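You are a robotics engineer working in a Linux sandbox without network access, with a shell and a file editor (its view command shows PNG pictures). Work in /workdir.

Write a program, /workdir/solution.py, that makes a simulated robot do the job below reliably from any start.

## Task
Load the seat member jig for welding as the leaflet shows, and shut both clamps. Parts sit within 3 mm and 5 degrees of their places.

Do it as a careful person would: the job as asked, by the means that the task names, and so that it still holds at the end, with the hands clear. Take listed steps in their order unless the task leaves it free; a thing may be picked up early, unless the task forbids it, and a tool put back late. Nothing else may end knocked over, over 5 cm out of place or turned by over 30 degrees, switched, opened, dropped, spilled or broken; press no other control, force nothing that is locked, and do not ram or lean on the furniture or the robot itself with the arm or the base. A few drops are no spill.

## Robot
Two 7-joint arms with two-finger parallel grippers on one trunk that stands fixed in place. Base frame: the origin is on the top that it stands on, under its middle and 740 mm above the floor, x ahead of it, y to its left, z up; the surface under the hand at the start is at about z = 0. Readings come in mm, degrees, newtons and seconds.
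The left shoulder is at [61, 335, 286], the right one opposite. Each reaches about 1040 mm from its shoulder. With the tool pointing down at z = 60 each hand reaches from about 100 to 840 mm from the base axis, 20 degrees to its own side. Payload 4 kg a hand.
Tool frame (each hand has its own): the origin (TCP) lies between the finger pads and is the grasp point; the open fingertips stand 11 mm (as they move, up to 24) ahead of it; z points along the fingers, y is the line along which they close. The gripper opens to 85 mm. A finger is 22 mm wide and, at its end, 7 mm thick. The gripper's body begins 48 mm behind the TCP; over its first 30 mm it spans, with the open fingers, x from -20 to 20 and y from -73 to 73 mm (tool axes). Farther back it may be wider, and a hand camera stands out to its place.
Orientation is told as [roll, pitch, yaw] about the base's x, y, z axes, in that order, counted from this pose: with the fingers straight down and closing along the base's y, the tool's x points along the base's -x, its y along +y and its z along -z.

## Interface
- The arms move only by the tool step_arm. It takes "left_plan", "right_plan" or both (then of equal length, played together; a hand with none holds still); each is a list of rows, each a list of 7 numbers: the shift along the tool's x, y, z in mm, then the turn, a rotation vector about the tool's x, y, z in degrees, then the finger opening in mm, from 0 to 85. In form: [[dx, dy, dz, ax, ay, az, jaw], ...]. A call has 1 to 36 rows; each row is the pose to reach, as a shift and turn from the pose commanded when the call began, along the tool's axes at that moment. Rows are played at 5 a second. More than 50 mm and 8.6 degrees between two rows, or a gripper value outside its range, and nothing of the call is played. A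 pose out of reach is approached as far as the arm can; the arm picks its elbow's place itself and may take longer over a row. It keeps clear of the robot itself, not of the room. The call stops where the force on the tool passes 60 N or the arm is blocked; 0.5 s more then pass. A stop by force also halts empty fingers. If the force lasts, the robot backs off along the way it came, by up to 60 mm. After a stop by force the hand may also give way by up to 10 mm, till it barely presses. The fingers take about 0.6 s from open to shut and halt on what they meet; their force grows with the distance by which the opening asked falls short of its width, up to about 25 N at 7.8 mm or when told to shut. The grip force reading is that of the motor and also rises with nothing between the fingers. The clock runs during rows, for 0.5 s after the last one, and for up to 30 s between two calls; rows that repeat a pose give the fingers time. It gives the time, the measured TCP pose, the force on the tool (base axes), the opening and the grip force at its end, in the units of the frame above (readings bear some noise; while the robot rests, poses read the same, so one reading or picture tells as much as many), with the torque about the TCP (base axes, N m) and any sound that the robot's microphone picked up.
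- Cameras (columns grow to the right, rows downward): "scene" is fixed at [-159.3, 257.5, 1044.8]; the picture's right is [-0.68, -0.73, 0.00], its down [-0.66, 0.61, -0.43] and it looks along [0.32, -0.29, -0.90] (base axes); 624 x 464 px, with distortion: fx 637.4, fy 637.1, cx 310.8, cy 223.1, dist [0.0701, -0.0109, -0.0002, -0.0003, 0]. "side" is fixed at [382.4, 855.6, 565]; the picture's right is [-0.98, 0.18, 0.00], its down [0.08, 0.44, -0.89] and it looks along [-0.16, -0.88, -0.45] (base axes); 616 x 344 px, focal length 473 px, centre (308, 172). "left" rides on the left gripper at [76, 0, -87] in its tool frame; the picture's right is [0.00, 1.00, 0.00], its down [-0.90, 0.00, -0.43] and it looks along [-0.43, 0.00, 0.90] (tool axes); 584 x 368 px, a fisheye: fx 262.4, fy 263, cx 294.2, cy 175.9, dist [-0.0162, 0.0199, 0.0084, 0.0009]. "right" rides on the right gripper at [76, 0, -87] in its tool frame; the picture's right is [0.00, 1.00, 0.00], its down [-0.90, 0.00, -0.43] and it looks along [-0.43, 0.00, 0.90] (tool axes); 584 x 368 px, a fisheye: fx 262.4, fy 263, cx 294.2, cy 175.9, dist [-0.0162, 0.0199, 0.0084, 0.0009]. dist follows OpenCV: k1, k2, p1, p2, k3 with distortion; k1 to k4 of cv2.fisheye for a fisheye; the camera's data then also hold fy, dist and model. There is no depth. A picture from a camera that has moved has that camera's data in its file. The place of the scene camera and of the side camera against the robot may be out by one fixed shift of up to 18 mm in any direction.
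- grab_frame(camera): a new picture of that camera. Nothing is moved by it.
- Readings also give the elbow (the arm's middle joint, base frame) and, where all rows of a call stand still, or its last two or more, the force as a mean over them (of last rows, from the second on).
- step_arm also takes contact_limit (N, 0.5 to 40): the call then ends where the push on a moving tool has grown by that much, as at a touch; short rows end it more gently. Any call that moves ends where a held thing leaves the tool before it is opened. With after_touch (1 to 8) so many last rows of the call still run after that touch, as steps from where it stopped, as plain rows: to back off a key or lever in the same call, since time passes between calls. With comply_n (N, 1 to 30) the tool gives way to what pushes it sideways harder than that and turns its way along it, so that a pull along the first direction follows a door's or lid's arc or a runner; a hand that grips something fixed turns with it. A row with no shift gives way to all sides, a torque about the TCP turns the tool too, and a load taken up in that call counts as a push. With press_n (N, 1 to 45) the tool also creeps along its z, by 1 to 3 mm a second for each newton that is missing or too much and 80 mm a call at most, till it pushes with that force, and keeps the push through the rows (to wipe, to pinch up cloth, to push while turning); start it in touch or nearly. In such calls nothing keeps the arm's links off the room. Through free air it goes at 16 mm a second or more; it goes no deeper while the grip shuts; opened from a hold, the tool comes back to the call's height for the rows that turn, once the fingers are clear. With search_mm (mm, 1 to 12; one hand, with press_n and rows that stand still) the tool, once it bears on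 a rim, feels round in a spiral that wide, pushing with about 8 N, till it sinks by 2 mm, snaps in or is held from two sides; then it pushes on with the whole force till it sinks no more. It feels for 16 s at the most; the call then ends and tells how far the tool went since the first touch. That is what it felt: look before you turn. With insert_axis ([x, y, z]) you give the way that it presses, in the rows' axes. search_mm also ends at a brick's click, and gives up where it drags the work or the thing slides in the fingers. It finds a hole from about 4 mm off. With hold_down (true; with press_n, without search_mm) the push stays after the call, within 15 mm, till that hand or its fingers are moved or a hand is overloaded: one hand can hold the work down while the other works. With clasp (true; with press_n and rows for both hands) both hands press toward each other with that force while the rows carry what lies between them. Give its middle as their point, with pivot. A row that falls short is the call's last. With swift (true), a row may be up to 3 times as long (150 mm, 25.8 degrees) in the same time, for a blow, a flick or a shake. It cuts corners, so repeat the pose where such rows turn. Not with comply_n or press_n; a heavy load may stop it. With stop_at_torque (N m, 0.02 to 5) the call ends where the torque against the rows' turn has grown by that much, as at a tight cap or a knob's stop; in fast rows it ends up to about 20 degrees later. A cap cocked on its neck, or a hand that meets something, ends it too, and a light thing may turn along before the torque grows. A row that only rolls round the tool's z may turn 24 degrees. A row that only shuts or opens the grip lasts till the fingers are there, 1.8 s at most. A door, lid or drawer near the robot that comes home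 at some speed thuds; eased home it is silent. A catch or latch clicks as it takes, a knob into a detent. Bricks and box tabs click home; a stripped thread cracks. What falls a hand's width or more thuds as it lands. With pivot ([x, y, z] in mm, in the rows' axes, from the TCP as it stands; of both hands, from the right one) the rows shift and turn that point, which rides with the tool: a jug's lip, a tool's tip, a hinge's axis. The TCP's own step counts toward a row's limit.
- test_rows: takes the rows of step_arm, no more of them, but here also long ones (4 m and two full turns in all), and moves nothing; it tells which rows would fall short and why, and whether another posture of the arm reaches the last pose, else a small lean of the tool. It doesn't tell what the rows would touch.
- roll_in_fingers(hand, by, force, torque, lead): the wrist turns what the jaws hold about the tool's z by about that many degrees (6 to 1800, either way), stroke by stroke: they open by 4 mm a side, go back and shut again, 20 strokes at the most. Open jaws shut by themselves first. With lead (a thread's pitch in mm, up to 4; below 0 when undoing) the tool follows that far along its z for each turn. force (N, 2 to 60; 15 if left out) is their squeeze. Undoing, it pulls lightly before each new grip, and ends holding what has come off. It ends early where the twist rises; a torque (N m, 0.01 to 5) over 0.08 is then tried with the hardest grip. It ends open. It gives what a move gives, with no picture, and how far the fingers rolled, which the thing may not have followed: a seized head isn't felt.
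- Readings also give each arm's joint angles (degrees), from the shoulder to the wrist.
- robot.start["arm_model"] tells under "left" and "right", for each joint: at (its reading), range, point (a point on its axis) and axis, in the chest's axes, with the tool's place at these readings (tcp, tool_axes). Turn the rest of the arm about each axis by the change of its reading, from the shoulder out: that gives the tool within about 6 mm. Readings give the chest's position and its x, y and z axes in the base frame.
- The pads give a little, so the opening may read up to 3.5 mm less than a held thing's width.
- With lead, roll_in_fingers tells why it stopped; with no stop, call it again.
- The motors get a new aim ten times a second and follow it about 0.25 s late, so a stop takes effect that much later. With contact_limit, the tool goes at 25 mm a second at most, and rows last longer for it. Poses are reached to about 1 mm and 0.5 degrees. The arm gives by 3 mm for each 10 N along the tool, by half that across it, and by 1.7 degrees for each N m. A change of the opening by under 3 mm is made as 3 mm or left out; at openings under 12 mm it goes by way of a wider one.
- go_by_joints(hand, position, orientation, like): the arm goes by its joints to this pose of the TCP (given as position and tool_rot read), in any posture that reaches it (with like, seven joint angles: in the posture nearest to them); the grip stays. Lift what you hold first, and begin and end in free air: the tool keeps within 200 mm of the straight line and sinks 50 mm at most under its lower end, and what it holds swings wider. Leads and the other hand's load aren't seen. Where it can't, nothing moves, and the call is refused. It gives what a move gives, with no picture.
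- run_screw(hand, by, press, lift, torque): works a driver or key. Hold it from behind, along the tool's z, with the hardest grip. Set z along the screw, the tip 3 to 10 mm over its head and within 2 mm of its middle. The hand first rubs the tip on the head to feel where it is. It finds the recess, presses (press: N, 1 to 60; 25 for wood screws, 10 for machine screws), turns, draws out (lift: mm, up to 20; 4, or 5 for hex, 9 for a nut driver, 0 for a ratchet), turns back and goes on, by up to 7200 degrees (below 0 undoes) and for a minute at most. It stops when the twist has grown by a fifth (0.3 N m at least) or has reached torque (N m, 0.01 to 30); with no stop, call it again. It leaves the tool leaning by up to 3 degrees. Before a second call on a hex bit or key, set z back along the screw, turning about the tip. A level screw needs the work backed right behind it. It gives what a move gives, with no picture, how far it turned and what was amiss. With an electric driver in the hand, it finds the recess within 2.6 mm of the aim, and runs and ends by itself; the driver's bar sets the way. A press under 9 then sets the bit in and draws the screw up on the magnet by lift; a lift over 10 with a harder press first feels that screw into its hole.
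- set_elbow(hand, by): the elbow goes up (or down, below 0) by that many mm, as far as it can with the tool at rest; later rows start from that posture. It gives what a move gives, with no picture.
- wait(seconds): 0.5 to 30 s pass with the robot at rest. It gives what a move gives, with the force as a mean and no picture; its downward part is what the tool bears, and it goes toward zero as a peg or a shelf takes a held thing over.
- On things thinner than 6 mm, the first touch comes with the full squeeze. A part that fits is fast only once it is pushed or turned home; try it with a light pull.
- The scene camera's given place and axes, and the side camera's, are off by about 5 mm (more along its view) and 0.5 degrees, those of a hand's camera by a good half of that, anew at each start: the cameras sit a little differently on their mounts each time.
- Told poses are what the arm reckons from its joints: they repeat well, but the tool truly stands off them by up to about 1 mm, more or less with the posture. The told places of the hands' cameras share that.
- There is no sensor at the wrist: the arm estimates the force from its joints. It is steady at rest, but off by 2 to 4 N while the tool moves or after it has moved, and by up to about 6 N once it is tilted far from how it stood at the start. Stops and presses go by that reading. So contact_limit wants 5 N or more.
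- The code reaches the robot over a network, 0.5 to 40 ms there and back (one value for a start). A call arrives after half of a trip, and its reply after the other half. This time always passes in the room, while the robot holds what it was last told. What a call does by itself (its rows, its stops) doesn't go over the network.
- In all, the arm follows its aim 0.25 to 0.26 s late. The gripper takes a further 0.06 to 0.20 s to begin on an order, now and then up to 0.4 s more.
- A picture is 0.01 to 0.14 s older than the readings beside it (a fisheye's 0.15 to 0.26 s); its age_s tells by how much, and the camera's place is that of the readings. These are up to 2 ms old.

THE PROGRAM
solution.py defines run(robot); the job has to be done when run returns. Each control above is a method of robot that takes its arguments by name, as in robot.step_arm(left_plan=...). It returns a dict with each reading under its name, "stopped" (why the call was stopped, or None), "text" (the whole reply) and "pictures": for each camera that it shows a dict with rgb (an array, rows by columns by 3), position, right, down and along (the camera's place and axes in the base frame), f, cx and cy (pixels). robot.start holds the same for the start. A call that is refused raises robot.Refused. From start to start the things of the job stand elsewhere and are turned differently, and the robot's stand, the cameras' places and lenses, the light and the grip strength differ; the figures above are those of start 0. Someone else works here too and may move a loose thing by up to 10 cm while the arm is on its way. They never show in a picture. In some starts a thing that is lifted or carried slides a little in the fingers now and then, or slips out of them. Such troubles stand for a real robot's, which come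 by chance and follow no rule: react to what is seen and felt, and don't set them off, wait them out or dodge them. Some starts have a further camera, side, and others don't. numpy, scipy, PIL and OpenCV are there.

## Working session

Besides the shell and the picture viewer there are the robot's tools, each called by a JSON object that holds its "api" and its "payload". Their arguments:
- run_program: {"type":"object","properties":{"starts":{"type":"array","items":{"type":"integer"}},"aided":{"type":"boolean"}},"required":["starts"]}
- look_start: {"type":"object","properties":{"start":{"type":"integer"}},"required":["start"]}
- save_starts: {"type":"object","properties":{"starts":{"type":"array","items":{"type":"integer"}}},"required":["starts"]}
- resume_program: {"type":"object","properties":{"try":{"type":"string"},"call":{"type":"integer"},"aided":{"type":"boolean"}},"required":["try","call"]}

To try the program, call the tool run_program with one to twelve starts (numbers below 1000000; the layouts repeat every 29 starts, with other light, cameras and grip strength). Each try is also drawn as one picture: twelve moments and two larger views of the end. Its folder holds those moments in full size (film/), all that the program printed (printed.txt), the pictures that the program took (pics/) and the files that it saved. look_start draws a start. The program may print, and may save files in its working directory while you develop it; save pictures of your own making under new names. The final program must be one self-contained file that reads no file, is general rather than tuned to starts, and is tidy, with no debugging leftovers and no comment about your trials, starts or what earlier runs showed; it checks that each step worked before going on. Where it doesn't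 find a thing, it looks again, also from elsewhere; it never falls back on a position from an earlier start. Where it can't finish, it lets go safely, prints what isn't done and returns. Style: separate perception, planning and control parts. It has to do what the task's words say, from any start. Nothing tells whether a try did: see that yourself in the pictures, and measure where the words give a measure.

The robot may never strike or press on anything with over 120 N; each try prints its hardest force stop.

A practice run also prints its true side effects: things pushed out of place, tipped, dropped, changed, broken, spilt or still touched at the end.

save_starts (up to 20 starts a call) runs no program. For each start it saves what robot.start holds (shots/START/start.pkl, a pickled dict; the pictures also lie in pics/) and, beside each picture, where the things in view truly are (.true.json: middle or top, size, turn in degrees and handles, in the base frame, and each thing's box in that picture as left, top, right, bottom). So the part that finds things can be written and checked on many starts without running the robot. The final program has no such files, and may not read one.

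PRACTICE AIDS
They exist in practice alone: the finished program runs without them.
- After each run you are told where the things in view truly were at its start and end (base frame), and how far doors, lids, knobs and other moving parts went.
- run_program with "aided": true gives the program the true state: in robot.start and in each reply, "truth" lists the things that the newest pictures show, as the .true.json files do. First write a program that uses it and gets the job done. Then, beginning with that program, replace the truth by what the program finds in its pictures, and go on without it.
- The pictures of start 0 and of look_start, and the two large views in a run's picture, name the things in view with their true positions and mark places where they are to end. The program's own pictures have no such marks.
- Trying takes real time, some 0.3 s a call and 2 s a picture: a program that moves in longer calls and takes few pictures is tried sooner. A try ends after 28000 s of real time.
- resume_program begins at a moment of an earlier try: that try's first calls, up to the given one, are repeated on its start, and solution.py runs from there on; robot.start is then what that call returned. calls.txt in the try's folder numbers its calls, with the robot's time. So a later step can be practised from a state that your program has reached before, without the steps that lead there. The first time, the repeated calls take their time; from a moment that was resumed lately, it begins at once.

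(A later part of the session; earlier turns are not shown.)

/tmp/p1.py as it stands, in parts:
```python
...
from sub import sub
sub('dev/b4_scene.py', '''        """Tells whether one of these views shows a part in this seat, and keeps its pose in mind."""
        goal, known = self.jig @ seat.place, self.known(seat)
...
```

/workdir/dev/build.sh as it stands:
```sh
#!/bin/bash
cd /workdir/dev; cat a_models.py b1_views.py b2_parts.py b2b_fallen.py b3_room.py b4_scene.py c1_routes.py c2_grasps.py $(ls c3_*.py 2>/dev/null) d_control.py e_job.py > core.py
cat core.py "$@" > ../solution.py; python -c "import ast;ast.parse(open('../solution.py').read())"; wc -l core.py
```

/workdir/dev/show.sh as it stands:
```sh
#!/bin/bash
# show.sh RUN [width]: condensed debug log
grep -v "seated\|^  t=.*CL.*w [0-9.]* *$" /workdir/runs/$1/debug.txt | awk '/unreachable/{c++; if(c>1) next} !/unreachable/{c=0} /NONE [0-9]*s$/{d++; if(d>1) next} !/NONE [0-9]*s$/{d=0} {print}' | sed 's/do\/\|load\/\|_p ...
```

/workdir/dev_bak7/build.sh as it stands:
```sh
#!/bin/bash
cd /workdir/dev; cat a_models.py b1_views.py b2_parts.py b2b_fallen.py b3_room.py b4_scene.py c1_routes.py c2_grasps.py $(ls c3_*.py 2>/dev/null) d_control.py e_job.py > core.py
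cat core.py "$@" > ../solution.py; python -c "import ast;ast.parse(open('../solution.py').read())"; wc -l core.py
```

```bash
cd /workdir && dev/show.sh 021_start111 | head -120
```

```text
 #14 loose: [('chann', 0, [2.0, -127.0, 8.0], 0.76), ('bridg', 0, [293.0, -93.0, 12.0], 0.81), ('angle', 0, [-199.0, -209.0, 21.0], 0.74), ('weld ', 0, [-292.0, 50.0, 4.0
 approach channel entry 45 goal tilt 0 left axis 1 skew 0 gap 80.0 [ 0. -0. 87.] [ 0. -0. 90.] 3s
 #15 confirm channel [-1.2 1.2 0. -0. 0. -0.1] 0.88
 t=131 take/left CL [ 157.7 -100.2 27.9] [ 0.7 0.1 86.4] F [-0.2 -0.3 2.5] w 80.3 stopped in row 14 (left hand): the force on the tool changed by as much as was asked; th
the fingers didn't get hold of the channel
 untangled left [-101.1 -24.4 -128.1 69.5 -18.5 94.2 18.8] -> [50.3 18.7 1. 70.3 -0.5 90.8 0.8]
 #[16, 17] finds [('chann', 0, [19.0, -201.0, 8.0], 0.67)] true {((21.0, -200.0, 8.0), 0)}
 #[18, 19, 20] confirm_find ('chann', 0, [19.0, -200.0, 8.0], 0.69)
 approach channel entry 45 goal tilt 0 left axis 1 skew 0 gap 80.0 [ 0. -12. 87.] [ 0. -12. 90.] 6s
 #21 confirm channel [ 0.3 0.5 0. -0. -0. -0.1] 0.89
 #22 gripped channel [ 0.2 -0.1 0.2 -0. -0. -0. ] true-est [-0.5 -1.7 -0.8] tilt 0 support 0.89
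INJECTED drop of channel at [ 2. -8. 180.]
 #[23, 24] finds [] true {((-1.0, -89.0, 16.0), 163)}
 #[23, 24, 25, 26, 27] finds [] true {((-1.0, -89.0, 16.0), 163)}
 #[28, 29, 30, 31, 32] finds [] true {((-1.0, -89.0, 16.0), 163)}
 #[33, 34, 35, 36] finds [('chann', 163, [-1.0, -89.0, 17.0], 0.61)] true {((-1.0, -89.0, 16.0), 163)}
 #[37, 38, 39] confirm_find ('chann', 163, [-1.0, -89.0, 17.0], 0.6)
 approach channel entry 45 goal tilt 0 NONE 0s
 untangled left [ 87.3 -34.8 100.3 71.7 34.8 99.4 -28.6] -> [-44.8 18.5 8. 70.7 -2.4 90.8 2.6]
 approach channel entry 0 goal tilt 180 left axis 1 skew 0 gap 80.0 [-17. -0. 89.] [ 0. 0. 120.] 4s
 #40 confirm channel [-1.7 -0.1 0. 0. 0. 0.1] 0.79
 #41 gripped channel [-0.3 -1.7 0.3 -0. -0. -0.4] true-est [ 0.2 -1.5 -1.1] tilt 163 support 0.74
 #42 held channel change [-0.1 -1. 0.4 -0. -0.8 0.3] support 0.93 true-est [ 0. -1.5 -0.7] tilt 180
 #[43, 44] finds [('chann', 180, [60.0, -200.0, 8.0], 0.64)] true set()
 #[45, 46, 47] confirm_find ('chann', 180, [60.0, -200.0, 8.0], 0.58)
 approach channel entry 45 goal tilt 0 NONE 0s
 approach channel entry 0 goal tilt 180 left axis 1 skew 0 gap 80.0 [ 0. -6. 120.] [ 0. -6. 120.] 2s
 #48 confirm channel [ 0.2 -0.2 -0. -0. -0. 0.1] 0.67
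 #49 gripped channel [ 0.1 -0.1 -0.1 0. 0. 0. ] true-est [-0. -2.2 -0.7] tilt 180 support 0.82
 #50 held channel change [ 0.2 -0.2 -0.7 -0.1 -0.7 0. ] support 0.95 true-est [-0.2 -2. -1.4] tilt 180
 #[51, 52] finds [('chann', 180, [59.0, -200.0, 8.0], 0.63)] true {((61.0, -200.0, 8.0), 180)}
 #[53, 54, 55] confirm_find ('chann', 180, [60.0, -200.0, 9.0], 0.58)
 approach channel entry 45 goal tilt 0 NONE 0s
 approach channel entry 0 goal tilt 180 left axis 1 skew 0 gap 80.0 [ -0. -6. 120.] [ 0. -6. 120.] 2s
 #56 confirm channel [ 0.2 -0.1 -0. -0. -0. -0. ] 0.69
 #57 gripped channel [ 0.4 0. 0.1 0. -0. 0.1] true-est [-0.2 -2.2 -0.7] tilt 180 support 0.84
 #58 held channel change [ 0.3 -0.1 -0.2 -0. -0.7 0.1] support 0.96 true-est [-0.2 -1.2 -0.7] tilt 180
 #[59, 60] finds [('chann', 180, [59.0, -200.0, 8.0], 0.65)] true {((61.0, -200.0, 8.0), 180)}
 #[61, 62, 63] confirm_find ('chann', 180, [60.0, -200.0, 8.0], 0.58)
 approach channel entry 45 goal tilt 0 NONE 0s
 approach channel entry 0 goal tilt 180 left axis 1 skew 0 gap 80.0 [ 0. -6. 120.] [ 0. -6. 120.] 2s
 #64 confirm channel [-0.1 -0.1 -0. -0. -0. -0. ] 0.69
 #65 gripped channel [-0.1 -0.1 -0.1 -0. 0. 0.1] true-est [-0.2 -1.8 -0.6] tilt 180 support 0.82
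 #66 held channel change [ 0.5 0. -0.3 -0. -0.7 0.2] support 0.95 true-est [-0.5 -2.1 -1.2] tilt 180
 #[67, 68] finds [('chann', 180, [59.0, -200.0, 8.0], 0.63)] true {((62.0, -200.0, 8.0), 180)}
 #[69, 70, 71] confirm_find ('chann', 180, [60.0, -200.0, 9.0], 0.57)
 approach channel entry 45 goal tilt 0 NONE 0s
 approach channel entry 0 goal tilt 180 left axis 1 skew 0 gap 80.0 [ 0. -6. 120.] [ 0. -6. 120.] 2s
 #72 confirm channel [ 0.1 -0.2 -0. -0. -0. 0. ] 0.73
 #73 gripped channel [ 0.3 -0.3 0.1 0. -0. 0.1] true-est [-0.6 -1.3 -0.7] tilt 180 support 0.85
 #74 held channel change [ 0.3 0. -0.7 -0. -0.7 0.1] support 0.95 true-est [-0.7 -1.6 -1.1] tilt 180
 #[75, 76] finds [('chann', 180, [59.0, -200.0, 8.0], 0.63)] true {((61.0, -200.0, 8.0), 180)}
 #[77, 78, 79] confirm_find ('chann', 180, [59.0, -200.0, 8.0], 0.58)
 approach channel entry 45 goal tilt 0 NONE 0s
 approach channel entry 0 goal tilt 180 left axis 1 skew 0 gap 80.0 [ 0. -6. 120.] [ 0. -6. 120.] 2s
 #80 confirm channel [-0. -0.1 -0. -0. -0. 0. ] 0.71
 #81 gripped channel [-0.4 -0.4 -0.1 -0. 0. -0. ] true-est [-0.2 -1.9 -0.7] tilt 180 support 0.8
 #82 held channel change [ 0.6 -0.2 -0.4 -0.1 -0.8 0.1] support 0.95 true-est [-0.5 -2.1 -0.7] tilt 180
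 #[83, 84] finds [('chann', 180, [59.0, -201.0, 8.0], 0.63)] true {((61.0, -200.0, 8.0), 180)}
 #[85, 86, 87] confirm_find ('chann', 180, [60.0, -201.0, 9.0], 0.57)
 approach channel entry 45 goal tilt 0 NONE 0s
 approach channel entry 0 goal tilt 180 left axis 1 skew 0 gap 80.0 [ 0. -6. 120.] [ 0. -6. 120.] 2s
 #88 confirm channel [ 0. 0. -0. -0. -0. -0.] 0.7
 #89 gripped channel [ 0.3 -0.1 0.1 0. 0. 0.1] true-est [ 0.2 -1.4 -0.9] tilt 180 support 0.84
 #90 held channel change [ 0.3 -0.1 -0.2 -0. -0.7 0.1] support 0.95 true-est [ 0.1 -1.4 -0.9] tilt 180
 #[91, 92] finds [('chann', 180, [59.0, -200.0, 8.0], 0.64)] true {((61.0, -200.0, 8.0), 180)}
 #[93, 94, 95] confirm_find ('chann', 180, [60.0, -200.0, 8.0], 0.58)
 approach channel entry 45 goal tilt 0 NONE 0s
 approach channel entry 0 goal tilt 180 left axis 1 skew 0 gap 80.0 [ 0. -6. 120.] [ 0. -6. 120.] 2s
 #96 confirm channel [ 0. -0.2 -0. -0. -0. -0. ] 0.7
 #97 gripped channel [-0.1 -0.3 -0. 0. -0. -0. ] true-est [-0.4 -1.9 -0.6] tilt 180 support 0.83
 #98 held channel change [ 1.1 0. 10.4 0. -0.8 0.4] support 0.8 true-est [-0.4 -1. -1.4] tilt 180
 #[99, 100] finds [('chann', 180, [59.0, -200.0, 8.0], 0.64)] true {((61.0, -200.0, 8.0), 180)}
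 #[101, 102, 103] confirm_find ('chann', 180, [59.0, -200.0, 9.0], 0.57)
 approach channel entry 45 goal tilt 0 NONE 0s
 approach channel entry 0 goal tilt 180 left axis 1 skew 0 gap 80.0 [ -0. -6. 120.] [ 0. -6. 120.] 2s
 #104 confirm channel [-0.1 0.1 -0. -0. -0. -0. ] 0.7
 #105 gripped channel [ 0.2 -0.1 0. -0. -0. 0. ] true-est [-0.1 -1.8 -0.8] tilt 180 support 0.83
 #106 held channel change [ 0.2 0.2 -0.3 0. -0.7 0.1] support 0.94 true-est [-0.7 -1. -1.5] tilt 180
 #[107, 108] finds [('chann', 180, [59.0, -200.0, 8.0], 0.63)] true {((61.0, -200.0, 8.0), 180)}
 #[109, 110, 111] confirm_find ('chann', 180, [60.0, -200.0, 9.0], 0.57)
 approach channel entry 45 goal tilt 0 NONE 0s
 approach channel entry 0 goal tilt 180 left axis 1 skew 0 gap 80.0 [ 0. -6. 120.] [ 0. -6. 120.] 2s
 #112 confirm channel [ 0. -0. -0. -0. -0. 0.] 0.69
 #113 gripped channel [ 0.2 -0.2 0. 0. -0. 0. ] true-est [-0.4 -1.5 -0.7] tilt 180 support 0.82
 #114 held channel change [ 0.2 -0.2 -0.3 -0. -0.8 0.1] support 0.95 true-est [-0.5 -2.3 -0.9] tilt 180
loading the channel didn't work out
 Traceback (most recent call last):
 File "solution.py", line 2318, in run
 job.do()
 ~~~~~~^^
 File "solution.py", line 2285, in do
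 insist(f"loading {seat.name}", 12, self.load, seat)
 ~~~~~~^^^^^^^^^^^^^^^^^^^^^^^^^^^^^^^^^^^^^^^^^^^^^
 File "solution.py", line 2312, in insist
 raise Impasse(f"{what} didn't work out")
<run_path>.Impasse: loading the channel didn't work out

Not done: loading the channel, loading the first weld nut, loading the second weld nut, loading the angle bracket, loading the bridge bracket, shutting the red clamp, shu
cpu 523
```

```bash
cd /workdir && sed -i "s#sub('dev/#sub('#" /tmp/p1.py && python /tmp/p1.py; dev/build.sh z_debug.py; tail -c 300 solution.py
```

```text
2325 core.py
   t=time.process_time()
    try: _run(robot)
    except Exception: print(' '+traceback.format_exc());print(traceback.format_exc().strip().split('\n')[-1])
    finally: pickle.dump(_LOG,open('log.pkl','wb'));print('cpu',round(time.process_time()-t));open('debug.txt','w').write('\n'.join(_TXT)+'\n')
```

{"api": "run_program", "payload": {"starts": [200,201,202,203,204,205,206,207,208,209,210,211], "aided": false}}

```text
start 200: the program ran to its end; ended at 367 s after 232 calls; force stops 0; side effects: none; picture: runs/022_start200/film.png
truly, at the start (base frame, mm): pressed channel middle [603.0, 388.0, 8.0], turned 59.0 degrees; dark angle bracket middle [330.0, 90.0, 21.0], turned 64.0 degrees; gold bridge bracket middle [712.0, 537.0, 13.0], turned -52.0 degrees; large weld nut middle [500.0, 139.0, 5.0], turned 147.0 degrees; large weld nut middle [472.0, 228.0, 5.0], turned 123.0 degrees; leaflet middle [319.0, 614.0, 133.0], turned 44.0 degrees; yellow hold-down clamp middle [583.0, 561.0, 75.0], turned to 95.0 degrees (shut 0.0, open 95.0); red hold-down clamp middle [287.0, 265.0, 74.0], turned to 95.0 degrees (shut 0.0, open 95.0); red scrap tray middle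 [145.0, 11.0, 14.0], turned 45.0 degrees; copper crown middle [194.0, -110.0, 11.0], turned 45.0 degrees
truly, at the end (base frame, mm): pressed channel middle [435.0, 414.0, 44.0], turned 45.0 degrees; dark angle bracket middle [366.0, 344.0, 60.0], turned 45.0 degrees; gold bridge bracket middle [486.0, 464.0, 51.0], turned -135.0 degrees; large weld nut middle [437.0, 415.0, 43.0], turned -135.0 degrees; large weld nut middle [410.0, 388.0, 43.0], turned 135.0 degrees; yellow hold-down clamp middle [548.0, 526.0, 102.0], turned to -0.0 degrees (shut 0.0, open 95.0); leaflet middle [319.0, 614.0, 133.0], turned 44.0 degrees; red hold-down clamp middle [321.0, 300.0, 103.0], turned to -0.0 degrees (shut 0.0, open 95.0)
truly, parts that move: yellow hold-down clamp turns from 0 (shut) to 95 (open) degrees: 95 at the start, -0 to 95 on the way, -0 at the end; red hold-down clamp turns from 0 (shut) to 95 (open) degrees: 95 at the start, -0 to 95 on the way, -0 at the end
The jig is loaded and both clamps are shut.
cpu 56

start 201: the program ran to its end; ended at 390 s after 234 calls; force stops 0; side effects: none; picture: runs/022_start201/film.png
truly, at the start (base frame, mm): pressed channel middle [535.0, 200.0, 8.0], turned -172.0 degrees; dark angle bracket middle [687.0, 335.0, 21.0], turned 163.0 degrees; gold bridge bracket middle [700.0, 519.0, 13.0], turned 41.0 degrees; large weld nut middle [312.0, 130.0, 5.0], turned 157.0 degrees; large weld nut middle [277.0, 185.0, 5.0], turned 12.0 degrees; leaflet middle [349.0, 614.0, 133.0], turned 43.0 degrees; red hold-down clamp middle [287.0, 265.0, 74.0], turned to 95.0 degrees (shut 0.0, open 95.0); yellow hold-down clamp middle [583.0, 561.0, 75.0], turned to 95.0 degrees (shut 0.0, open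 95.0); copper crown middle [194.0, -110.0, 11.0], turned 45.0 degrees; red scrap tray middle [145.0, 11.0, 14.0], turned 45.0 degrees; burnt pin middle [100.0, -196.0, 35.0], turned 45.0 degrees
truly, at the end (base frame, mm): pressed channel middle [435.0, 413.0, 44.0], turned 45.0 degrees; dark angle bracket middle [366.0, 344.0, 60.0], turned 45.0 degrees; gold bridge bracket middle [486.0, 464.0, 51.0], turned 45.0 degrees; large weld nut middle [437.0, 415.0, 43.0], turned -135.0 degrees; large weld nut middle [410.0, 388.0, 43.0], turned 45.0 degrees; yellow hold-down clamp middle [548.0, 526.0, 102.0], turned to 0.3 degrees (shut 0.0, open 95.0); leaflet middle [349.0, 614.0, 133.0], turned 43.0 degrees; red hold-down clamp middle [321.0, 300.0, 103.0], turned to -0.0 degrees (shut 0.0, open 95.0)
truly, parts that move: red hold-down clamp turns from 0 (shut) to 95 (open) degrees: 95 at the start, 0 to 95 on the way, -0 at the end; yellow hold-down clamp turns from 0 (shut) to 95 (open) degrees: 95 at the start, 0.3 to 95 on the way, 0.3 at the end
The jig is loaded and both clamps are shut.
cpu 73

start 202: the program ran to its end; ended at 591 s after 349 calls; force stops 0; side effects: none; picture: runs/022_start202/film.png
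truly, at the start (base frame, mm): pressed channel middle [158.0, 128.0, 8.0], turned -84.0 degrees; dark angle bracket middle [210.0, 360.0, 21.0], turned -154.0 degrees; gold bridge bracket middle [36.0, -151.0, 13.0], turned -92.0 degrees; large weld nut middle [305.0, 246.0, 5.0], turned 59.0 degrees; large weld nut middle [249.0, 243.0, 5.0], turned -171.0 degrees; leaflet middle [482.0, -44.0, 133.0], turned -93.0 degrees; leaflet middle [464.0, 640.0, 133.0], turned -90.0 degrees; red hold-down clamp middle [285.0, 210.0, 74.0], turned to 95.0 degrees (shut 0.0, open 95.0); yellow hold-down clamp middle [285.0, -209.0, 75.0], turned to 95.0 degrees (shut 0.0, open 95.0); red scrap tray middle [205.0, 490.0, 14.0], turned -90.0 degrees
truly, at the end (base frame, mm): pressed channel middle [285.0, 0.0, 44.0], turned -90.0 degrees; dark angle bracket middle [285.0, 98.0, 60.0], turned -90.0 degrees; gold bridge bracket middle [285.0, -71.0, 51.0], turned -90.0 degrees; large weld nut middle [285.0, -2.0, 43.0], turned 90.0 degrees; large weld nut middle [285.0, 36.0, 43.0], turned -179.0 degrees; yellow hold-down clamp middle [285.0, -160.0, 102.0], turned to 0.0 degrees (shut 0.0, open 95.0); leaflet middle [482.0, -44.0, 133.0], turned -93.0 degrees; red hold-down clamp middle [285.0, 161.0, 103.0], turned to 0.1 degrees (shut 0.0, open 95.0)
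truly, parts that move: red hold-down clamp turns from 0 (shut) to 95 (open) degrees: 95 at the start, 0.1 to 95 on the way, 0.1 at the end; yellow hold-down clamp turns from 0 (shut) to 95 (open) degrees: 95 at the start, -0 to 95 on the way, 0 at the end
the weld nut has shifted too far in the fingers
The jig is loaded and both clamps are shut.
cpu 76

start 203: the program ran to its end; ended at 680 s after 371 calls; force stops 0; side effects: none; picture: runs/022_start203/film.png
truly, at the start (base frame, mm): pressed channel middle [169.0, 20.0, 8.0], turned -89.0 degrees; dark angle bracket middle [269.0, 265.0, 21.0], turned -87.0 degrees; gold bridge bracket middle [76.0, -158.0, 13.0], turned -73.0 degrees; large weld nut middle [293.0, 199.0, 5.0], turned 75.0 degrees; large weld nut middle [133.0, 249.0, 5.0], turned 32.0 degrees; leaflet middle [464.0, 590.0, 133.0], turned -90.0 degrees; leaflet middle [495.0, 5.0, 133.0], turned -91.0 degrees; red hold-down clamp middle [285.0, 160.0, 74.0], turned to 95.0 degrees (shut 0.0, open 95.0); red scrap tray middle [205.0, 440.0, 14.0], turned -90.0 degrees; yellow hold-down clamp middle [285.0, -259.0, 75.0], turned to 95.0 degrees (shut 0.0, open 95.0); copper crown middle [85.0, 490.0, 11.0], turned -90.0 degrees
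truly, at the end (base frame, mm): pressed channel middle [285.0, -51.0, 44.0], turned -90.0 degrees; dark angle bracket middle [285.0, 48.0, 60.0], turned -90.0 degrees; gold bridge bracket middle [285.0, -123.0, 51.0], turned -90.0 degrees; large weld nut middle [285.0, -52.0, 43.0], turned -90.0 degrees; large weld nut middle [285.0, -14.0, 43.0], turned -90.0 degrees; yellow hold-down clamp middle [285.0, -210.0, 102.0], turned to 0.2 degrees (shut 0.0, open 95.0); leaflet middle [495.0, 5.0, 133.0], turned -91.0 degrees; red hold-down clamp middle [285.0, 111.0, 103.0], turned to 0.0 degrees (shut 0.0, open 95.0)
truly, parts that move: red hold-down clamp turns from 0 (shut) to 95 (open) degrees: 95 at the start, -0 to 95 on the way, 0 at the end; yellow hold-down clamp turns from 0 (shut) to 95 (open) degrees: 95 at the start, 0.2 to 95 on the way, 0.2 at the end
the fingers didn't get hold of the weld nut
there is no way for the weld nut
The jig is loaded and both clamps are shut.
cpu 100

start 204: the program ran to its end; ended at 388 s after 240 calls; force stops 0; side effects: none; picture: runs/022_start204/film.png
truly, at the start (base frame, mm): pressed channel middle [490.0, 244.0, 8.0], turned 60.0 degrees; dark angle bracket middle [270.0, 93.0, 21.0], turned 174.0 degrees; gold bridge bracket middle [697.0, 468.0, 13.0], turned 46.0 degrees; large weld nut middle [415.0, 9.0, 5.0], turned 65.0 degrees; large weld nut middle [320.0, 181.0, 5.0], turned -169.0 degrees; leaflet middle [348.0, 621.0, 133.0], turned 47.0 degrees; yellow hold-down clamp middle [583.0, 561.0, 75.0], turned to 95.0 degrees (shut 0.0, open 95.0); red hold-down clamp middle [287.0, 265.0, 74.0], turned to 95.0 degrees (shut 0.0, open 95.0); copper crown middle [194.0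, -110.0, 11.0], turned 45.0 degrees; red scrap tray middle [145.0, 11.0, 14.0], turned 45.0 degrees
truly, at the end (base frame, mm): pressed channel middle [435.0, 413.0, 44.0], turned 45.0 degrees; dark angle bracket middle [366.0, 344.0, 60.0], turned 45.0 degrees; gold bridge bracket middle [486.0, 464.0, 51.0], turned 45.0 degrees; large weld nut middle [410.0, 388.0, 43.0], turned 135.0 degrees; large weld nut middle [437.0, 415.0, 43.0], turned -135.0 degrees; yellow hold-down clamp middle [548.0, 526.0, 102.0], turned to 0.2 degrees (shut 0.0, open 95.0); leaflet middle [348.0, 621.0, 133.0], turned 47.0 degrees; red hold-down clamp middle [321.0, 300.0, 103.0], turned to -0.0 degrees (shut 0.0, open 95.0)
truly, parts that move: yellow hold-down clamp turns from 0 (shut) to 95 (open) degrees: 95 at the start, 0.2 to 95 on the way, 0.2 at the end; red hold-down clamp turns from 0 (shut) to 95 (open) degrees: 95 at the start, -0 to 95 on the way, -0 at the end
The jig is loaded and both clamps are shut.
cpu 60

start 205: the program ran to its end; ended at 473 s after 296 calls; force stops 0; side effects: none; picture: runs/022_start205/film.png
truly, at the start (base frame, mm): pressed channel middle [572.0, 322.0, 8.0], turned 63.0 degrees; dark angle bracket middle [290.0, 172.0, 21.0], turned 141.0 degrees; gold bridge bracket middle [671.0, 604.0, 13.0], turned -159.0 degrees; large weld nut middle [424.0, 210.0, 5.0], turned -6.0 degrees; large weld nut middle [393.0, 161.0, 5.0], turned -34.0 degrees; leaflet middle [320.0, 582.0, 133.0], turned 49.0 degrees; red hold-down clamp middle [287.0, 265.0, 74.0], turned to 95.0 degrees (shut 0.0, open 95.0); yellow hold-down clamp middle [583.0, 561.0, 75.0], turned to 95.0 degrees (shut 0.0, open 95.0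); copper crown middle [194.0, -110.0, 11.0], turned 45.0 degrees; red scrap tray middle [145.0, 11.0, 14.0], turned 45.0 degrees
truly, at the end (base frame, mm): pressed channel middle [435.0, 414.0, 44.0], turned 45.0 degrees; dark angle bracket middle [366.0, 344.0, 60.0], turned 45.0 degrees; gold bridge bracket middle [485.0, 465.0, 51.0], turned -135.0 degrees; large weld nut middle [409.0, 388.0, 43.0], turned 45.0 degrees; large weld nut middle [436.0, 415.0, 43.0], turned 135.0 degrees; yellow hold-down clamp middle [548.0, 526.0, 102.0], turned to 0.2 degrees (shut 0.0, open 95.0); leaflet middle [320.0, 582.0, 133.0], turned 49.0 degrees; red hold-down clamp middle [321.0, 300.0, 103.0], turned to -0.0 degrees (shut 0.0, open 95.0)
truly, parts that move: red hold-down clamp turns from 0 (shut) to 95 (open) degrees: 95 at the start, -0 to 95 on the way, -0 at the end; yellow hold-down clamp turns from 0 (shut) to 95 (open) degrees: 95 at the start, 0.2 to 95 on the way, 0.2 at the end
the left hand was stopped on its way: stopped in row 8 (left hand): the held thing left the tool
The jig is loaded and both clamps are shut.
cpu 80

start 206: the program ran to its end; ended at 370 s after 242 calls; force stops 0; side effects: none; picture: runs/022_start206/film.png
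truly, at the start (base frame, mm): pressed channel middle [562.0, 280.0, 8.0], turned 34.0 degrees; dark angle bracket middle [402.0, 167.0, 21.0], turned 19.0 degrees; gold bridge bracket middle [728.0, 538.0, 13.0], turned -68.0 degrees; large weld nut middle [276.0, 84.0, 5.0], turned -119.0 degrees; large weld nut middle [223.0, 273.0, 5.0], turned -45.0 degrees; leaflet middle [350.0, 602.0, 133.0], turned 40.0 degrees; yellow hold-down clamp middle [583.0, 561.0, 75.0], turned to 95.0 degrees (shut 0.0, open 95.0); red hold-down clamp middle [287.0, 265.0, 74.0], turned to 95.0 degrees (shut 0.0, open 95.0); copper crown middle [194.0, -110.0, 11.0], turned 45.0 degrees; red scrap tray middle [145.0, 11.0, 14.0], turned 45.0 degrees
truly, at the end (base frame, mm): pressed channel middle [435.0, 414.0, 44.0], turned 45.0 degrees; dark angle bracket middle [366.0, 344.0, 60.0], turned 45.0 degrees; gold bridge bracket middle [486.0, 464.0, 51.0], turned -135.0 degrees; large weld nut middle [437.0, 415.0, 43.0], turned -45.0 degrees; large weld nut middle [410.0, 389.0, 43.0], turned -45.0 degrees; yellow hold-down clamp middle [548.0, 526.0, 102.0], turned to -0.0 degrees (shut 0.0, open 95.0); leaflet middle [350.0, 602.0, 133.0], turned 40.0 degrees; red hold-down clamp middle [321.0, 300.0, 103.0], turned to -0.0 degrees (shut 0.0, open 95.0)
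truly, parts that move: yellow hold-down clamp turns from 0 (shut) to 95 (open) degrees: 95 at the start, -0 to 95 on the way, -0 at the end; red hold-down clamp turns from 0 (shut) to 95 (open) degrees: 95 at the start, -0 to 95 on the way, -0 at the end
The jig is loaded and both clamps are shut.
cpu 53

start 207: the program ran to its end; ended at 472 s after 285 calls; force stops 0; side effects: none; picture: runs/022_start207/film.png
truly, at the start (base frame, mm): pressed channel middle [86.0, -150.0, 8.0], turned 11.0 degrees; dark angle bracket middle [102.0, 56.0, 21.0], turned -62.0 degrees; gold bridge bracket middle [262.0, -394.0, 13.0], turned 121.0 degrees; large weld nut middle [140.0, 134.0, 5.0], turned 93.0 degrees; large weld nut middle [161.0, 202.0, 5.0], turned 134.0 degrees; yellow hold-down clamp middle [285.0, -309.0, 75.0], turned to 95.0 degrees (shut 0.0, open 95.0); leaflet middle [479.0, -141.0, 133.0], turned -92.0 degrees; red hold-down clamp middle [285.0, 110.0, 74.0], turned to 95.0 degrees (shut 0.0, open 95.0); finished hat section middle [850.0, 100.0, 62.0], turned -90.0 degrees
truly, at the end (base frame, mm): pressed channel middle [285.0, -100.0, 44.0], turned -90.0 degrees; dark angle bracket middle [285.0, -2.0, 60.0], turned -90.0 degrees; gold bridge bracket middle [285.0, -171.0, 51.0], turned -90.0 degrees; large weld nut middle [285.0, -64.0, 43.0], turned 90.0 degrees; large weld nut middle [285.0, -102.0, 43.0], turned 91.0 degrees; yellow hold-down clamp middle [285.0, -260.0, 102.0], turned to 0.2 degrees (shut 0.0, open 95.0); leaflet middle [479.0, -141.0, 133.0], turned -92.0 degrees; red hold-down clamp middle [285.0, 61.0, 103.0], turned to -0.0 degrees (shut 0.0, open 95.0); leaflet middle [464.0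, 540.0, 133.0], turned -90.0 degrees; copper crown middle [85.0, 440.0, 11.0], turned -90.0 degrees
truly, parts that move: yellow hold-down clamp turns from 0 (shut) to 95 (open) degrees: 95 at the start, 0.2 to 95 on the way, 0.2 at the end; red hold-down clamp turns from 0 (shut) to 95 (open) degrees: 95 at the start, -0 to 95 on the way, -0 at the end
The jig is loaded and both clamps are shut.
cpu 52

start 208: the program ran to its end; ended at 396 s after 243 calls; force stops 0; side effects: none; picture: runs/022_start208/film.png
truly, at the start (base frame, mm): pressed channel middle [601.0, 324.0, 8.0], turned 40.0 degrees; dark angle bracket middle [285.0, 91.0, 21.0], turned -85.0 degrees; gold bridge bracket middle [713.0, 518.0, 13.0], turned -90.0 degrees; large weld nut middle [424.0, 201.0, 5.0], turned 157.0 degrees; large weld nut middle [361.0, 191.0, 5.0], turned -75.0 degrees; leaflet middle [337.0, 615.0, 133.0], turned 44.0 degrees; red hold-down clamp middle [287.0, 265.0, 74.0], turned to 95.0 degrees (shut 0.0, open 95.0); yellow hold-down clamp middle [583.0, 561.0, 75.0], turned to 95.0 degrees (shut 0.0, open 95.0); red scrap tray middle [145.0, 11.0, 14.0], turned 45.0 degrees; copper crown middle [194.0, -110.0, 11.0], turned 45.0 degrees; burnt pin middle [100.0, -196.0, 35.0], turned 45.0 degrees
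truly, at the end (base frame, mm): pressed channel middle [435.0, 413.0, 44.0], turned 45.0 degrees; dark angle bracket middle [365.0, 345.0, 60.0], turned 45.0 degrees; gold bridge bracket middle [486.0, 464.0, 51.0], turned -135.0 degrees; large weld nut middle [409.0, 388.0, 43.0], turned -136.0 degrees; large weld nut middle [437.0, 415.0, 43.0], turned -46.0 degrees; yellow hold-down clamp middle [548.0, 526.0, 102.0], turned to -0.0 degrees (shut 0.0, open 95.0); leaflet middle [337.0, 615.0, 133.0], turned 44.0 degrees; red hold-down clamp middle [321.0, 300.0, 103.0], turned to 0.1 degrees (shut 0.0, open 95.0)
truly, parts that move: red hold-down clamp turns from 0 (shut) to 95 (open) degrees: 95 at the start, 0.1 to 95 on the way, 0.1 at the end; yellow hold-down clamp turns from 0 (shut) to 95 (open) degrees: 95 at the start, -0 to 95 on the way, -0 at the end
The jig is loaded and both clamps are shut.
cpu 66

start 209: the program ran to its end; ended at 530 s after 328 calls; force stops 0; side effects: none; picture: runs/022_start209/film.png
truly, at the start (base frame, mm): pressed channel middle [506.0, 295.0, 8.0], turned 46.0 degrees; dark angle bracket middle [131.0, 160.0, 21.0], turned 134.0 degrees; gold bridge bracket middle [688.0, 415.0, 13.0], turned -82.0 degrees; large weld nut middle [421.0, 20.0, 5.0], turned -71.0 degrees; large weld nut middle [444.0, 88.0, 5.0], turned 132.0 degrees; leaflet middle [326.0, 614.0, 133.0], turned 45.0 degrees; yellow hold-down clamp middle [583.0, 561.0, 75.0], turned to 95.0 degrees (shut 0.0, open 95.0); red hold-down clamp middle [287.0, 265.0, 74.0], turned to 95.0 degrees (shut 0.0, open 95.0); red scrap tray middle [145.0, 11.0, 14.0], turned 45.0 degrees; copper crown middle [194.0, -110.0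, 11.0], turned 45.0 degrees
truly, at the end (base frame, mm): pressed channel middle [435.0, 413.0, 44.0], turned 45.0 degrees; dark angle bracket middle [366.0, 345.0, 60.0], turned 45.0 degrees; gold bridge bracket middle [486.0, 464.0, 51.0], turned -135.0 degrees; large weld nut middle [437.0, 415.0, 43.0], turned -45.0 degrees; large weld nut middle [410.0, 388.0, 43.0], turned 135.0 degrees; yellow hold-down clamp middle [548.0, 526.0, 102.0], turned to 0.0 degrees (shut 0.0, open 95.0); leaflet middle [326.0, 614.0, 133.0], turned 45.0 degrees; red hold-down clamp middle [321.0, 300.0, 103.0], turned to -0.0 degrees (shut 0.0, open 95.0)
truly, parts that move: yellow hold-down clamp turns from 0 (shut) to 95 (open) degrees: 95 at the start, 0 to 95 on the way, 0 at the end; red hold-down clamp turns from 0 (shut) to 95 (open) degrees: 95 at the start, -0 to 95 on the way, -0 at the end
the angle bracket doesn't go down to its place
The jig is loaded and both clamps are shut.
cpu 81

start 210: the program ran to its end; ended at 440 s after 264 calls; force stops 0; side effects: none; picture: runs/022_start210/film.png
truly, at the start (base frame, mm): pressed channel middle [551.0, 299.0, 8.0], turned 34.0 degrees; dark angle bracket middle [323.0, 172.0, 21.0], turned -74.0 degrees; gold bridge bracket middle [758.0, 388.0, 13.0], turned -84.0 degrees; large weld nut middle [389.0, 27.0, 5.0], turned 77.0 degrees; large weld nut middle [504.0, 124.0, 5.0], turned -41.0 degrees; leaflet middle [354.0, 646.0, 133.0], turned 44.0 degrees; yellow hold-down clamp middle [583.0, 561.0, 75.0], turned to 95.0 degrees (shut 0.0, open 95.0); red hold-down clamp middle [287.0, 265.0, 74.0], turned to 95.0 degrees (shut 0.0, open 95.0); copper crown middle [194.0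, -110.0, 11.0], turned 45.0 degrees; red scrap tray middle [145.0, 11.0, 14.0], turned 45.0 degrees; burnt pin middle [100.0, -196.0, 35.0], turned 45.0 degrees
truly, at the end (base frame, mm): pressed channel middle [435.0, 414.0, 44.0], turned 45.0 degrees; dark angle bracket middle [366.0, 344.0, 60.0], turned 45.0 degrees; gold bridge bracket middle [486.0, 465.0, 51.0], turned -135.0 degrees; large weld nut middle [437.0, 415.0, 43.0], turned 135.0 degrees; large weld nut middle [410.0, 388.0, 43.0], turned -45.0 degrees; yellow hold-down clamp middle [548.0, 526.0, 102.0], turned to 0.2 degrees (shut 0.0, open 95.0); leaflet middle [354.0, 646.0, 133.0], turned 44.0 degrees; red hold-down clamp middle [321.0, 300.0, 103.0], turned to -0.0 degrees (shut 0.0, open 95.0)
truly, parts that move: yellow hold-down clamp turns from 0 (shut) to 95 (open) degrees: 95 at the start, 0.2 to 95 on the way, 0.2 at the end; red hold-down clamp turns from 0 (shut) to 95 (open) degrees: 95 at the start, -0 to 95 on the way, -0 at the end
the fingers didn't get hold of the channel
The jig is loaded and both clamps are shut.
cpu 84

start 211: the program ran to its end; ended at 1268 s after 676 calls; force stops 0; side effects: none; picture: runs/022_start211/film.png
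truly, at the start (base frame, mm): pressed channel middle [116.0, -57.0, 8.0], turned -102.0 degrees; dark angle bracket middle [211.0, 332.0, 21.0], turned 25.0 degrees; gold bridge bracket middle [189.0, -281.0, 13.0], turned 43.0 degrees; large weld nut middle [336.0, 235.0, 5.0], turned 93.0 degrees; large weld nut middle [86.0, 226.0, 5.0], turned -111.0 degrees; leaflet middle [487.0, -81.0, 133.0], turned -92.0 degrees; leaflet middle [464.0, 640.0, 133.0], turned -90.0 degrees; red hold-down clamp middle [285.0, 210.0, 74.0], turned to 95.0 degrees (shut 0.0, open 95.0); yellow hold-down clamp middle [285.0, -209.0, 75.0], turned to 95.0 degrees (shut 0.0, open 95.0); red scrap tray middle [205.0, 490.0, 14.0], turned -90.0 degrees
truly, at the end (base frame, mm): pressed channel middle [285.0, 0.0, 44.0], turned -90.0 degrees; dark angle bracket middle [285.0, 98.0, 60.0], turned -90.0 degrees; gold bridge bracket middle [285.0, -71.0, 51.0], turned 90.0 degrees; large weld nut middle [285.0, -2.0, 43.0], turned 90.0 degrees; large weld nut middle [285.0, 36.0, 43.0], turned -180.0 degrees; yellow hold-down clamp middle [285.0, -160.0, 102.0], turned to -0.0 degrees (shut 0.0, open 95.0); leaflet middle [487.0, -81.0, 133.0], turned -92.0 degrees; red hold-down clamp middle [285.0, 161.0, 103.0], turned to 0.1 degrees (shut 0.0, open 95.0)
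truly, parts that move: red hold-down clamp turns from 0 (shut) to 95 (open) degrees: 95 at the start, 0.1 to 95 on the way, 0.1 at the end; yellow hold-down clamp turns from 0 (shut) to 95 (open) degrees: 95 at the start, -0 to 95 on the way, -0 at the end
lifting the channel was stopped
the left hand was stopped on its way: stopped in row 6 (left hand): the held thing left the tool
the right hand was stopped on its way: stopped in row 12 (right hand): the held thing left the tool
there is no way for the angle bracket
The jig is loaded and both clamps are shut.
cpu 343
```

View /workdir/runs/022_start211/film.png

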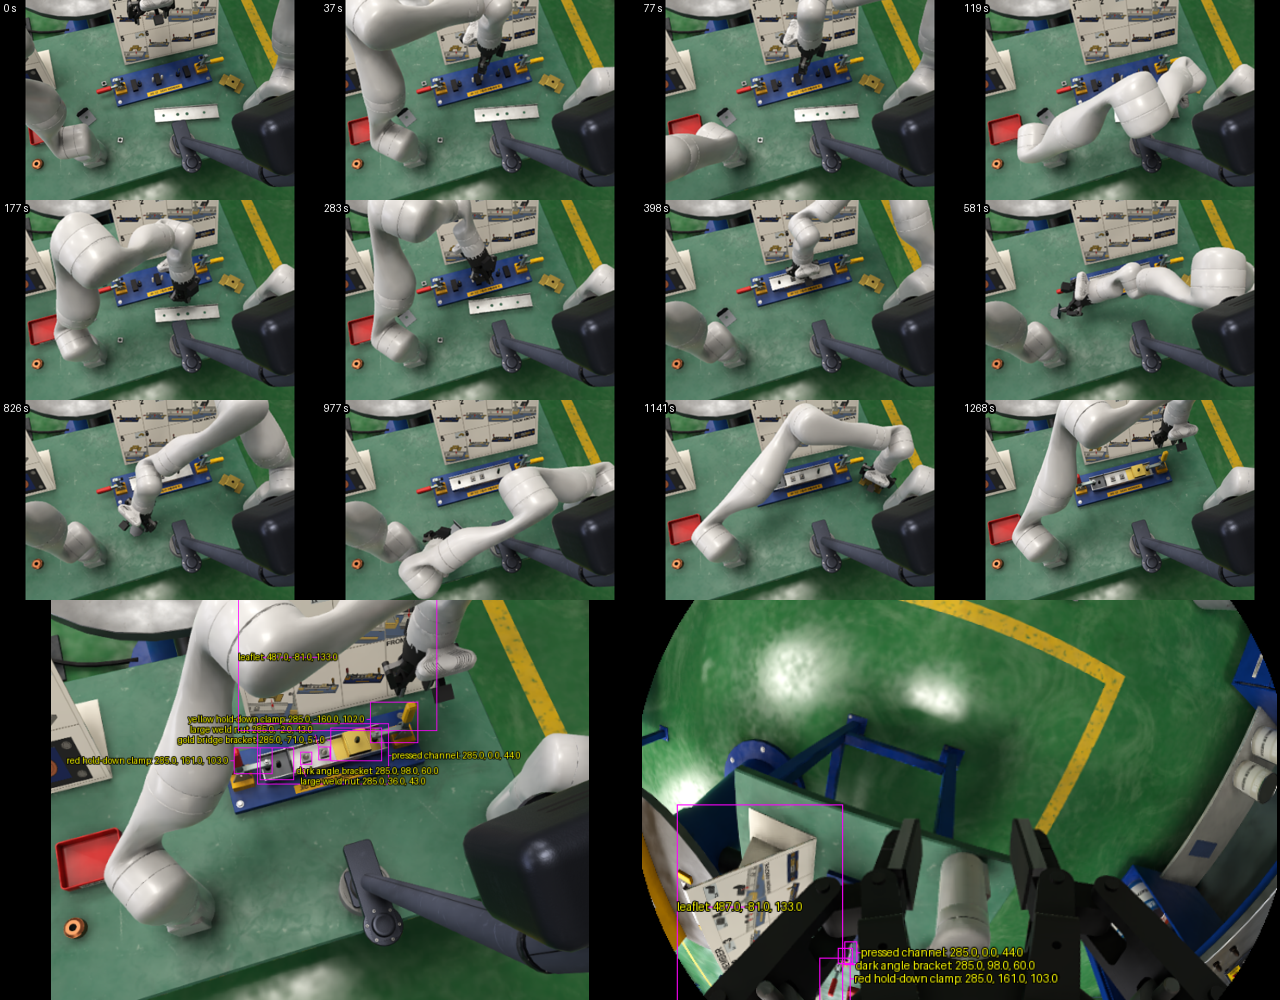

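```bash
cd /workdir; rm -rf dev_bak8; cp -r dev dev_bak8; dev/show.sh 022_start211 200 | head -100
```

```text
 #14 loose: [('chann', 0, [57.0, -169.0, 8.0], 0.69), ('bridg', 0, [281.0, -96.0, 12.0], 0.78), ('angle', 0, [-332.0, -75.0, 21.0], 0.73), ('weld ', 0, [-226.0, -199.0, 5.0], 0.74), ('weld ', 0, [-235
 approach channel entry 45 goal tilt 0 left axis 1 skew 0 gap 80.0 [ 0. -12. 78.] [ 0. -12. 90.] 5s
 #15 confirm channel [ 0.4 -0.1 -0. -0. 0. -0.1] 0.84
 #16 gripped channel [ 0.3 -0.5 -0.1 -0. 0. 0. ] support 0.78
 t=131 take/left [] [112.8 -67.7 72. ] [ -0.2 -12.1 78.3] F [-0.7 -0.5 -1.9] w 0.0 stopped in row 6 (left hand): the held thing left the tool
lifting the channel was stopped
 untangled left [-103.2 -24.3 -130.4 69. -18.3 94.5 18.8] -> [51.4 18.8 2.5 70.3 -1.1 90.9 0.9]
 #[17, 18] finds [('chann', 0, [60.0, -170.0, 8.0], 0.62)] true set()
 #[19, 20, 21] confirm_find ('chann', 0, [60.0, -170.0, 7.0], 0.68)
 approach channel entry 45 goal tilt 0 left axis 1 skew 0 gap 80.0 [ 0. 0. 78.] [ 0. 0. 90.] 3s
 #22 confirm channel [-0.2 -0.2 0. -0. 0. -0.1] 0.8
 #23 gripped channel [ 0.1 0.1 0.1 -0. 0. 0.1] support 0.75
 t=224 deliver/go/travel/left [] [192. -51.2 141.7] [-0.1 0.1 83.6] F [ 0.6 -1.4 -2.2] w 0.0 stopped in row 6 (left hand): the held thing left the tool
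the left hand was stopped on its way: stopped in row 6 (left hand): the held thing left the tool
 #[24, 25] finds [('chann', 0, [46.0, -124.0, 8.0], 0.78)] true set()
 #[26, 27, 28] confirm_find ('chann', 0, [46.0, -124.0, 8.0], 0.78)
 approach channel entry 45 goal tilt 0 left axis 1 skew 0 gap 80.0 [ 0. 0. 82.] [ 0. 0. 90.] 2s
 #29 confirm channel [ 0.2 -0.4 0. -0. 0. -0.1] 0.82
 #30 gripped channel [-0.1 -0.2 0.2 -0. -0. -0.1] support 0.75
 #31 held channel change [ 0.1 0.1 -0.2 0. 0.1 -0. ] support 0.78 
 #32 held channel change [ 0.2 0.3 -0.3 0. -0. -0. ] support 0.77 
 approach weld nut entry 19 goal tilt 0 right axis 1 skew 0 gap 41.0 [ 0. -12. 69.] [ -0. -12. -0.] 1s
 #34 confirm weld nut [-0.3 -0.3 -0. -0. -0. 0.4] 0.82
 #35 gripped weld nut [-0.4 0. -0. -0. -0. 0. ] support 0.83
 #36 held weld nut change [ 0.1 0.1 -0.4 0. -0.7 -0. ] support 0.84 
 #37 held weld nut change [ 0.2 0.1 0.2 0. -0.5 0. ] support 0.72 
 approach weld nut entry 19 goal tilt 0 right axis 1 skew 0 gap 31.0 [-0. 0. 2.] [-0. 0. -0.] 3s
 #39 confirm weld nut [-0.1 -0.1 -0. 0. -0. 0.9] 0.85
 #40 gripped weld nut [0. 0. 0. 0. 0. 0.] support 0.72
 #41 held weld nut change [ 0.2 -0. -0.2 -0. -0.6 0. ] support 0.79 
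 #42 held weld nut change [ 0.2 0. 0.2 0. -0.5 -0. ] support 0.84 
 approach angle entry 24 goal tilt 0 right axis 0 skew 0 gap 24.7 [ -0. -0. 115.] [-0. 0. -0.] 2s
 #44 confirm angle [-0.4 0.1 0. 0. -0. 0.1] 0.84
 #45 gripped angle [ 0.7 0.3 -0.1 0. -0. 0.1] support 0.83
 t=431 deliver/go/travel/right [] [222.3 288.8 114. ] [ 0.1 0.1 171.1] F [ 1.6 1.7 -1.1] w 0.0 stopped in row 12 (right hand): the held thing left the tool
the right hand was stopped on its way: stopped in row 12 (right hand): the held thing left the tool
 #[46, 47] finds [('angle', 90, [-319.0, -49.0, 29.0], 0.57), ('angle', 90, [-320.0, -204.0, 29.0], 0.59)] true set()
 #[48, 49, 50] confirm_find ('angle', 90, [-319.0, -49.0, 30.0], 0.7)
 approach angle entry 24 goal tilt 0 NONE 0s
 #51 confirm angle [-0. 0.9 0.2 1. 0. 0. ] 0.83
 shove ('angle', 90, [-319.0, -49.0, 30.0], 0.7) True 7s
 #[52, 53] finds [('angle', 90, [-296.0, -62.0, 29.0], 0.72)] true set()
 #[54, 55, 56] confirm_find ('angle', 90, [-296.0, -62.0, 29.0], 0.74)
 approach angle entry 24 goal tilt 0 NONE 0s
 approach angle entry 0 goal tilt 90 right axis 1 skew 0 gap 63.0 [ -0. 48. -109.] [ 0. 48. -60.] 1s
 #57 confirm angle [ 0. -0.7 0.3 0.3 -0. 0. ] 0.7
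 #58 gripped angle [-0. -0. 0.1 0.1 -0. 0. ] support 0.83
 #59 held angle change [ 0.7 0.2 -1. -0.2 0.3 -0.1] support 0.89 
 #[60, 61] finds [('angle', 90, [-161.0, -181.0, 29.0], 0.76), ('angle', 0, [-207.0, -387.0, 21.0], 0.51)] true set()
 #[62, 63, 64] confirm_find ('angle', 90, [-161.0, -181.0, 29.0], 0.67)
 approach angle entry 24 goal tilt 0 NONE 0s
 approach angle entry 0 goal tilt 90 right axis 1 skew 0 gap 73.0 [ -0. 12. -60.] [ 0. 12. -60.] 2s
 #65 confirm angle [ 0. -0.3 0. -0.2 0. 0. ] 0.83
 #66 gripped angle [-0. -0.1 0.4 -0. -0. -0. ] support 0.6
 #67 held angle change [ 0.1 0. -1.7 0. -0.9 0. ] support 0.77 
 #[68, 69] finds [('angle', 90, [-160.0, -181.0, 29.0], 0.75)] true set()
 #[70, 71, 72] confirm_find ('angle', 90, [-160.0, -180.0, 29.0], 0.64)
 approach angle entry 24 goal tilt 0 NONE 0s
 approach angle entry 0 goal tilt 90 right axis 1 skew 0 gap 73.0 [ -0. 12. -60.] [ 0. 12. -60.] 2s
 #73 confirm angle [ 0. -0.6 -0.5 0.2 0. 0. ] 0.83
 #74 gripped angle [-0. 0. 0.6 -0. 0. 0. ] support 0.7
 #75 held angle change [ 0.1 0.1 -1.2 -0.1 -0.4 0.1] support 0.74 
 #[76, 77] finds [('angle', 90, [-160.0, -180.0, 29.0], 0.74), ('angle', 90, [-365.0, -210.0, 29.0], 0.54)] true set()
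 #[78, 79, 80] confirm_find ('angle', 90, [-160.0, -180.0, 29.0], 0.7)
 approach angle entry 24 goal tilt 0 NONE 0s
 approach angle entry 0 goal tilt 90 right axis 1 skew 0 gap 73.0 [ -0. 12. -60.] [ 0. 12. -60.] 2s
 #81 confirm angle [ 0. -0.3 -0.2 0.2 0. 0. ] 0.82
 #82 gripped angle [-0. -0. 1.2 -0. -0. 0. ] support 0.74
 #83 held angle change [ 0.2 0.2 -1. 0. -0.3 0.1] support 0.81 
 #[84, 85] finds [('angle', 90, [-160.0, -181.0, 29.0], 0.77), ('angle', 90, [-355.0, -206.0, 25.0], 0.52)] true set()
 #[86, 87, 88] confirm_find ('angle', 90, [-160.0, -181.0, 29.0], 0.64)
 approach angle entry 24 goal tilt 0 NONE 0s
 approach angle entry 0 goal tilt 90 right axis 1 skew 0 gap 73.0 [ -0. 12. -60.] [ 0. 12. -60.] 3s
 #89 confirm angle [ 0. -0.4 -0. -0.2 0. 0. ] 0.78
 #90 gripped angle [-0. -0.2 -0. 0.1 -0. -0. ] support 0.63
 #91 held angle change [ 0.1 0.3 -0.5 -0.1 -0. 0.1] support 0.77 
 #[92, 93] finds [('angle', 90, [-161.0, -180.0, 29.0], 0.72), ('angle', 90, [-355.0, -207.0, 29.0], 0.53)] true set()
 #[94, 95, 96] confirm_find ('angle', 90, [-160.0, -180.0, 29.0], 0.66)
 approach angle entry 24 goal tilt 0 NONE 0s
 approach angle entry 0 goal tilt 90 right axis 1 skew 0 gap 73.0 [ -0. 12. -60.] [ 0. 12. -60.] 2s
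 #97 confirm angle [ 0. -0.4 -0.2 -0.2 0. 0. ] 0.79
 #98 gripped angle [-0. 0.1 0.5 -0. -0. 0. ] support 0.72
 SHORT rearrange/move/deliver/go/travel right [112.5 147.9 42.2] [ -0.2 12. -60.1] [13.6 0.6] [ 70.2 38.5 -11.9 108.3 -0.8 24.4 41.8] ["right joints allow a turn about the tool's z of: [240.0, -190.0]
there is no way for the angle bracket
 #99 held angle change [ 0. 0. -0. 0. 0. 0.] support 0.37 
 SHORT recover/set_down/go/travel right [117.7 133.2 45.2] [ -0.2 12. -30.1] [10.6 0.3] [ 59.4 44.1 -23.7 105.9 9.3 29.5 65.4] ["right joints allow a turn about the tool's z of: [290.0, -160.0]"]
 #100 held angle change [ 0. 0. -0. 0. 0. 0.] support 0.26 
 #[101, 102] finds [('angle', 0, [-140.0, -158.0, 21.0], 0.79)] true set()
 #[103, 104, 105] confirm_find ('angle', 0, [-141.0, -158.0, 21.0], 0.8)
 approach angle entry 24 goal tilt 0 right axis 0 skew 0 gap 24.7 [ -0. 0. -90.] [-0. 0. -0.] 2s
 #106 confirm angle [ 0.1 -0.2 -0. -0. 0. -0.1] 0.81
 #107 gripped angle [-0.3 -0.3 -0. 0. 0. 0.1] support 0.78
 #108 held angle change [-0.1 -0.1 0.1 -0.1 -0.7 0.2] support 0.85 
 #109 held angle change [ 0. -0.1 1.2 -0. -0.6 -0. ] support 0.84 
 approach bridge entry 20 goal tilt 0 left axis 0 skew 0 gap 70.0 [ 0. 0. -47.] [-0. 0. -0.] 3s
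 #111 confirm bridge [-0.9 -1. 0. -0. 0. 0.5] 0.87
 #112 gripped bridge [ 0.1 0.3 0.1 0. -0. -0.1] support 0.8
 #113 held bridge change [ 0.2 0. -0.4 -0. -0.3 -0. ] support 0.9 
 #114 held bridge change [ 0.2 0.1 -0.1 0.1 -0.5 -0. ] support 0.89 
 t=1206 shut/swing/pull/right CL [285.3 196.8 144.8] [ 0.2 -2.2 -90.1] F [ 0.8 -0.1 -0.8] w 0.0 stopped in row 4 (right hand): the held thing left the tool heard: click
```

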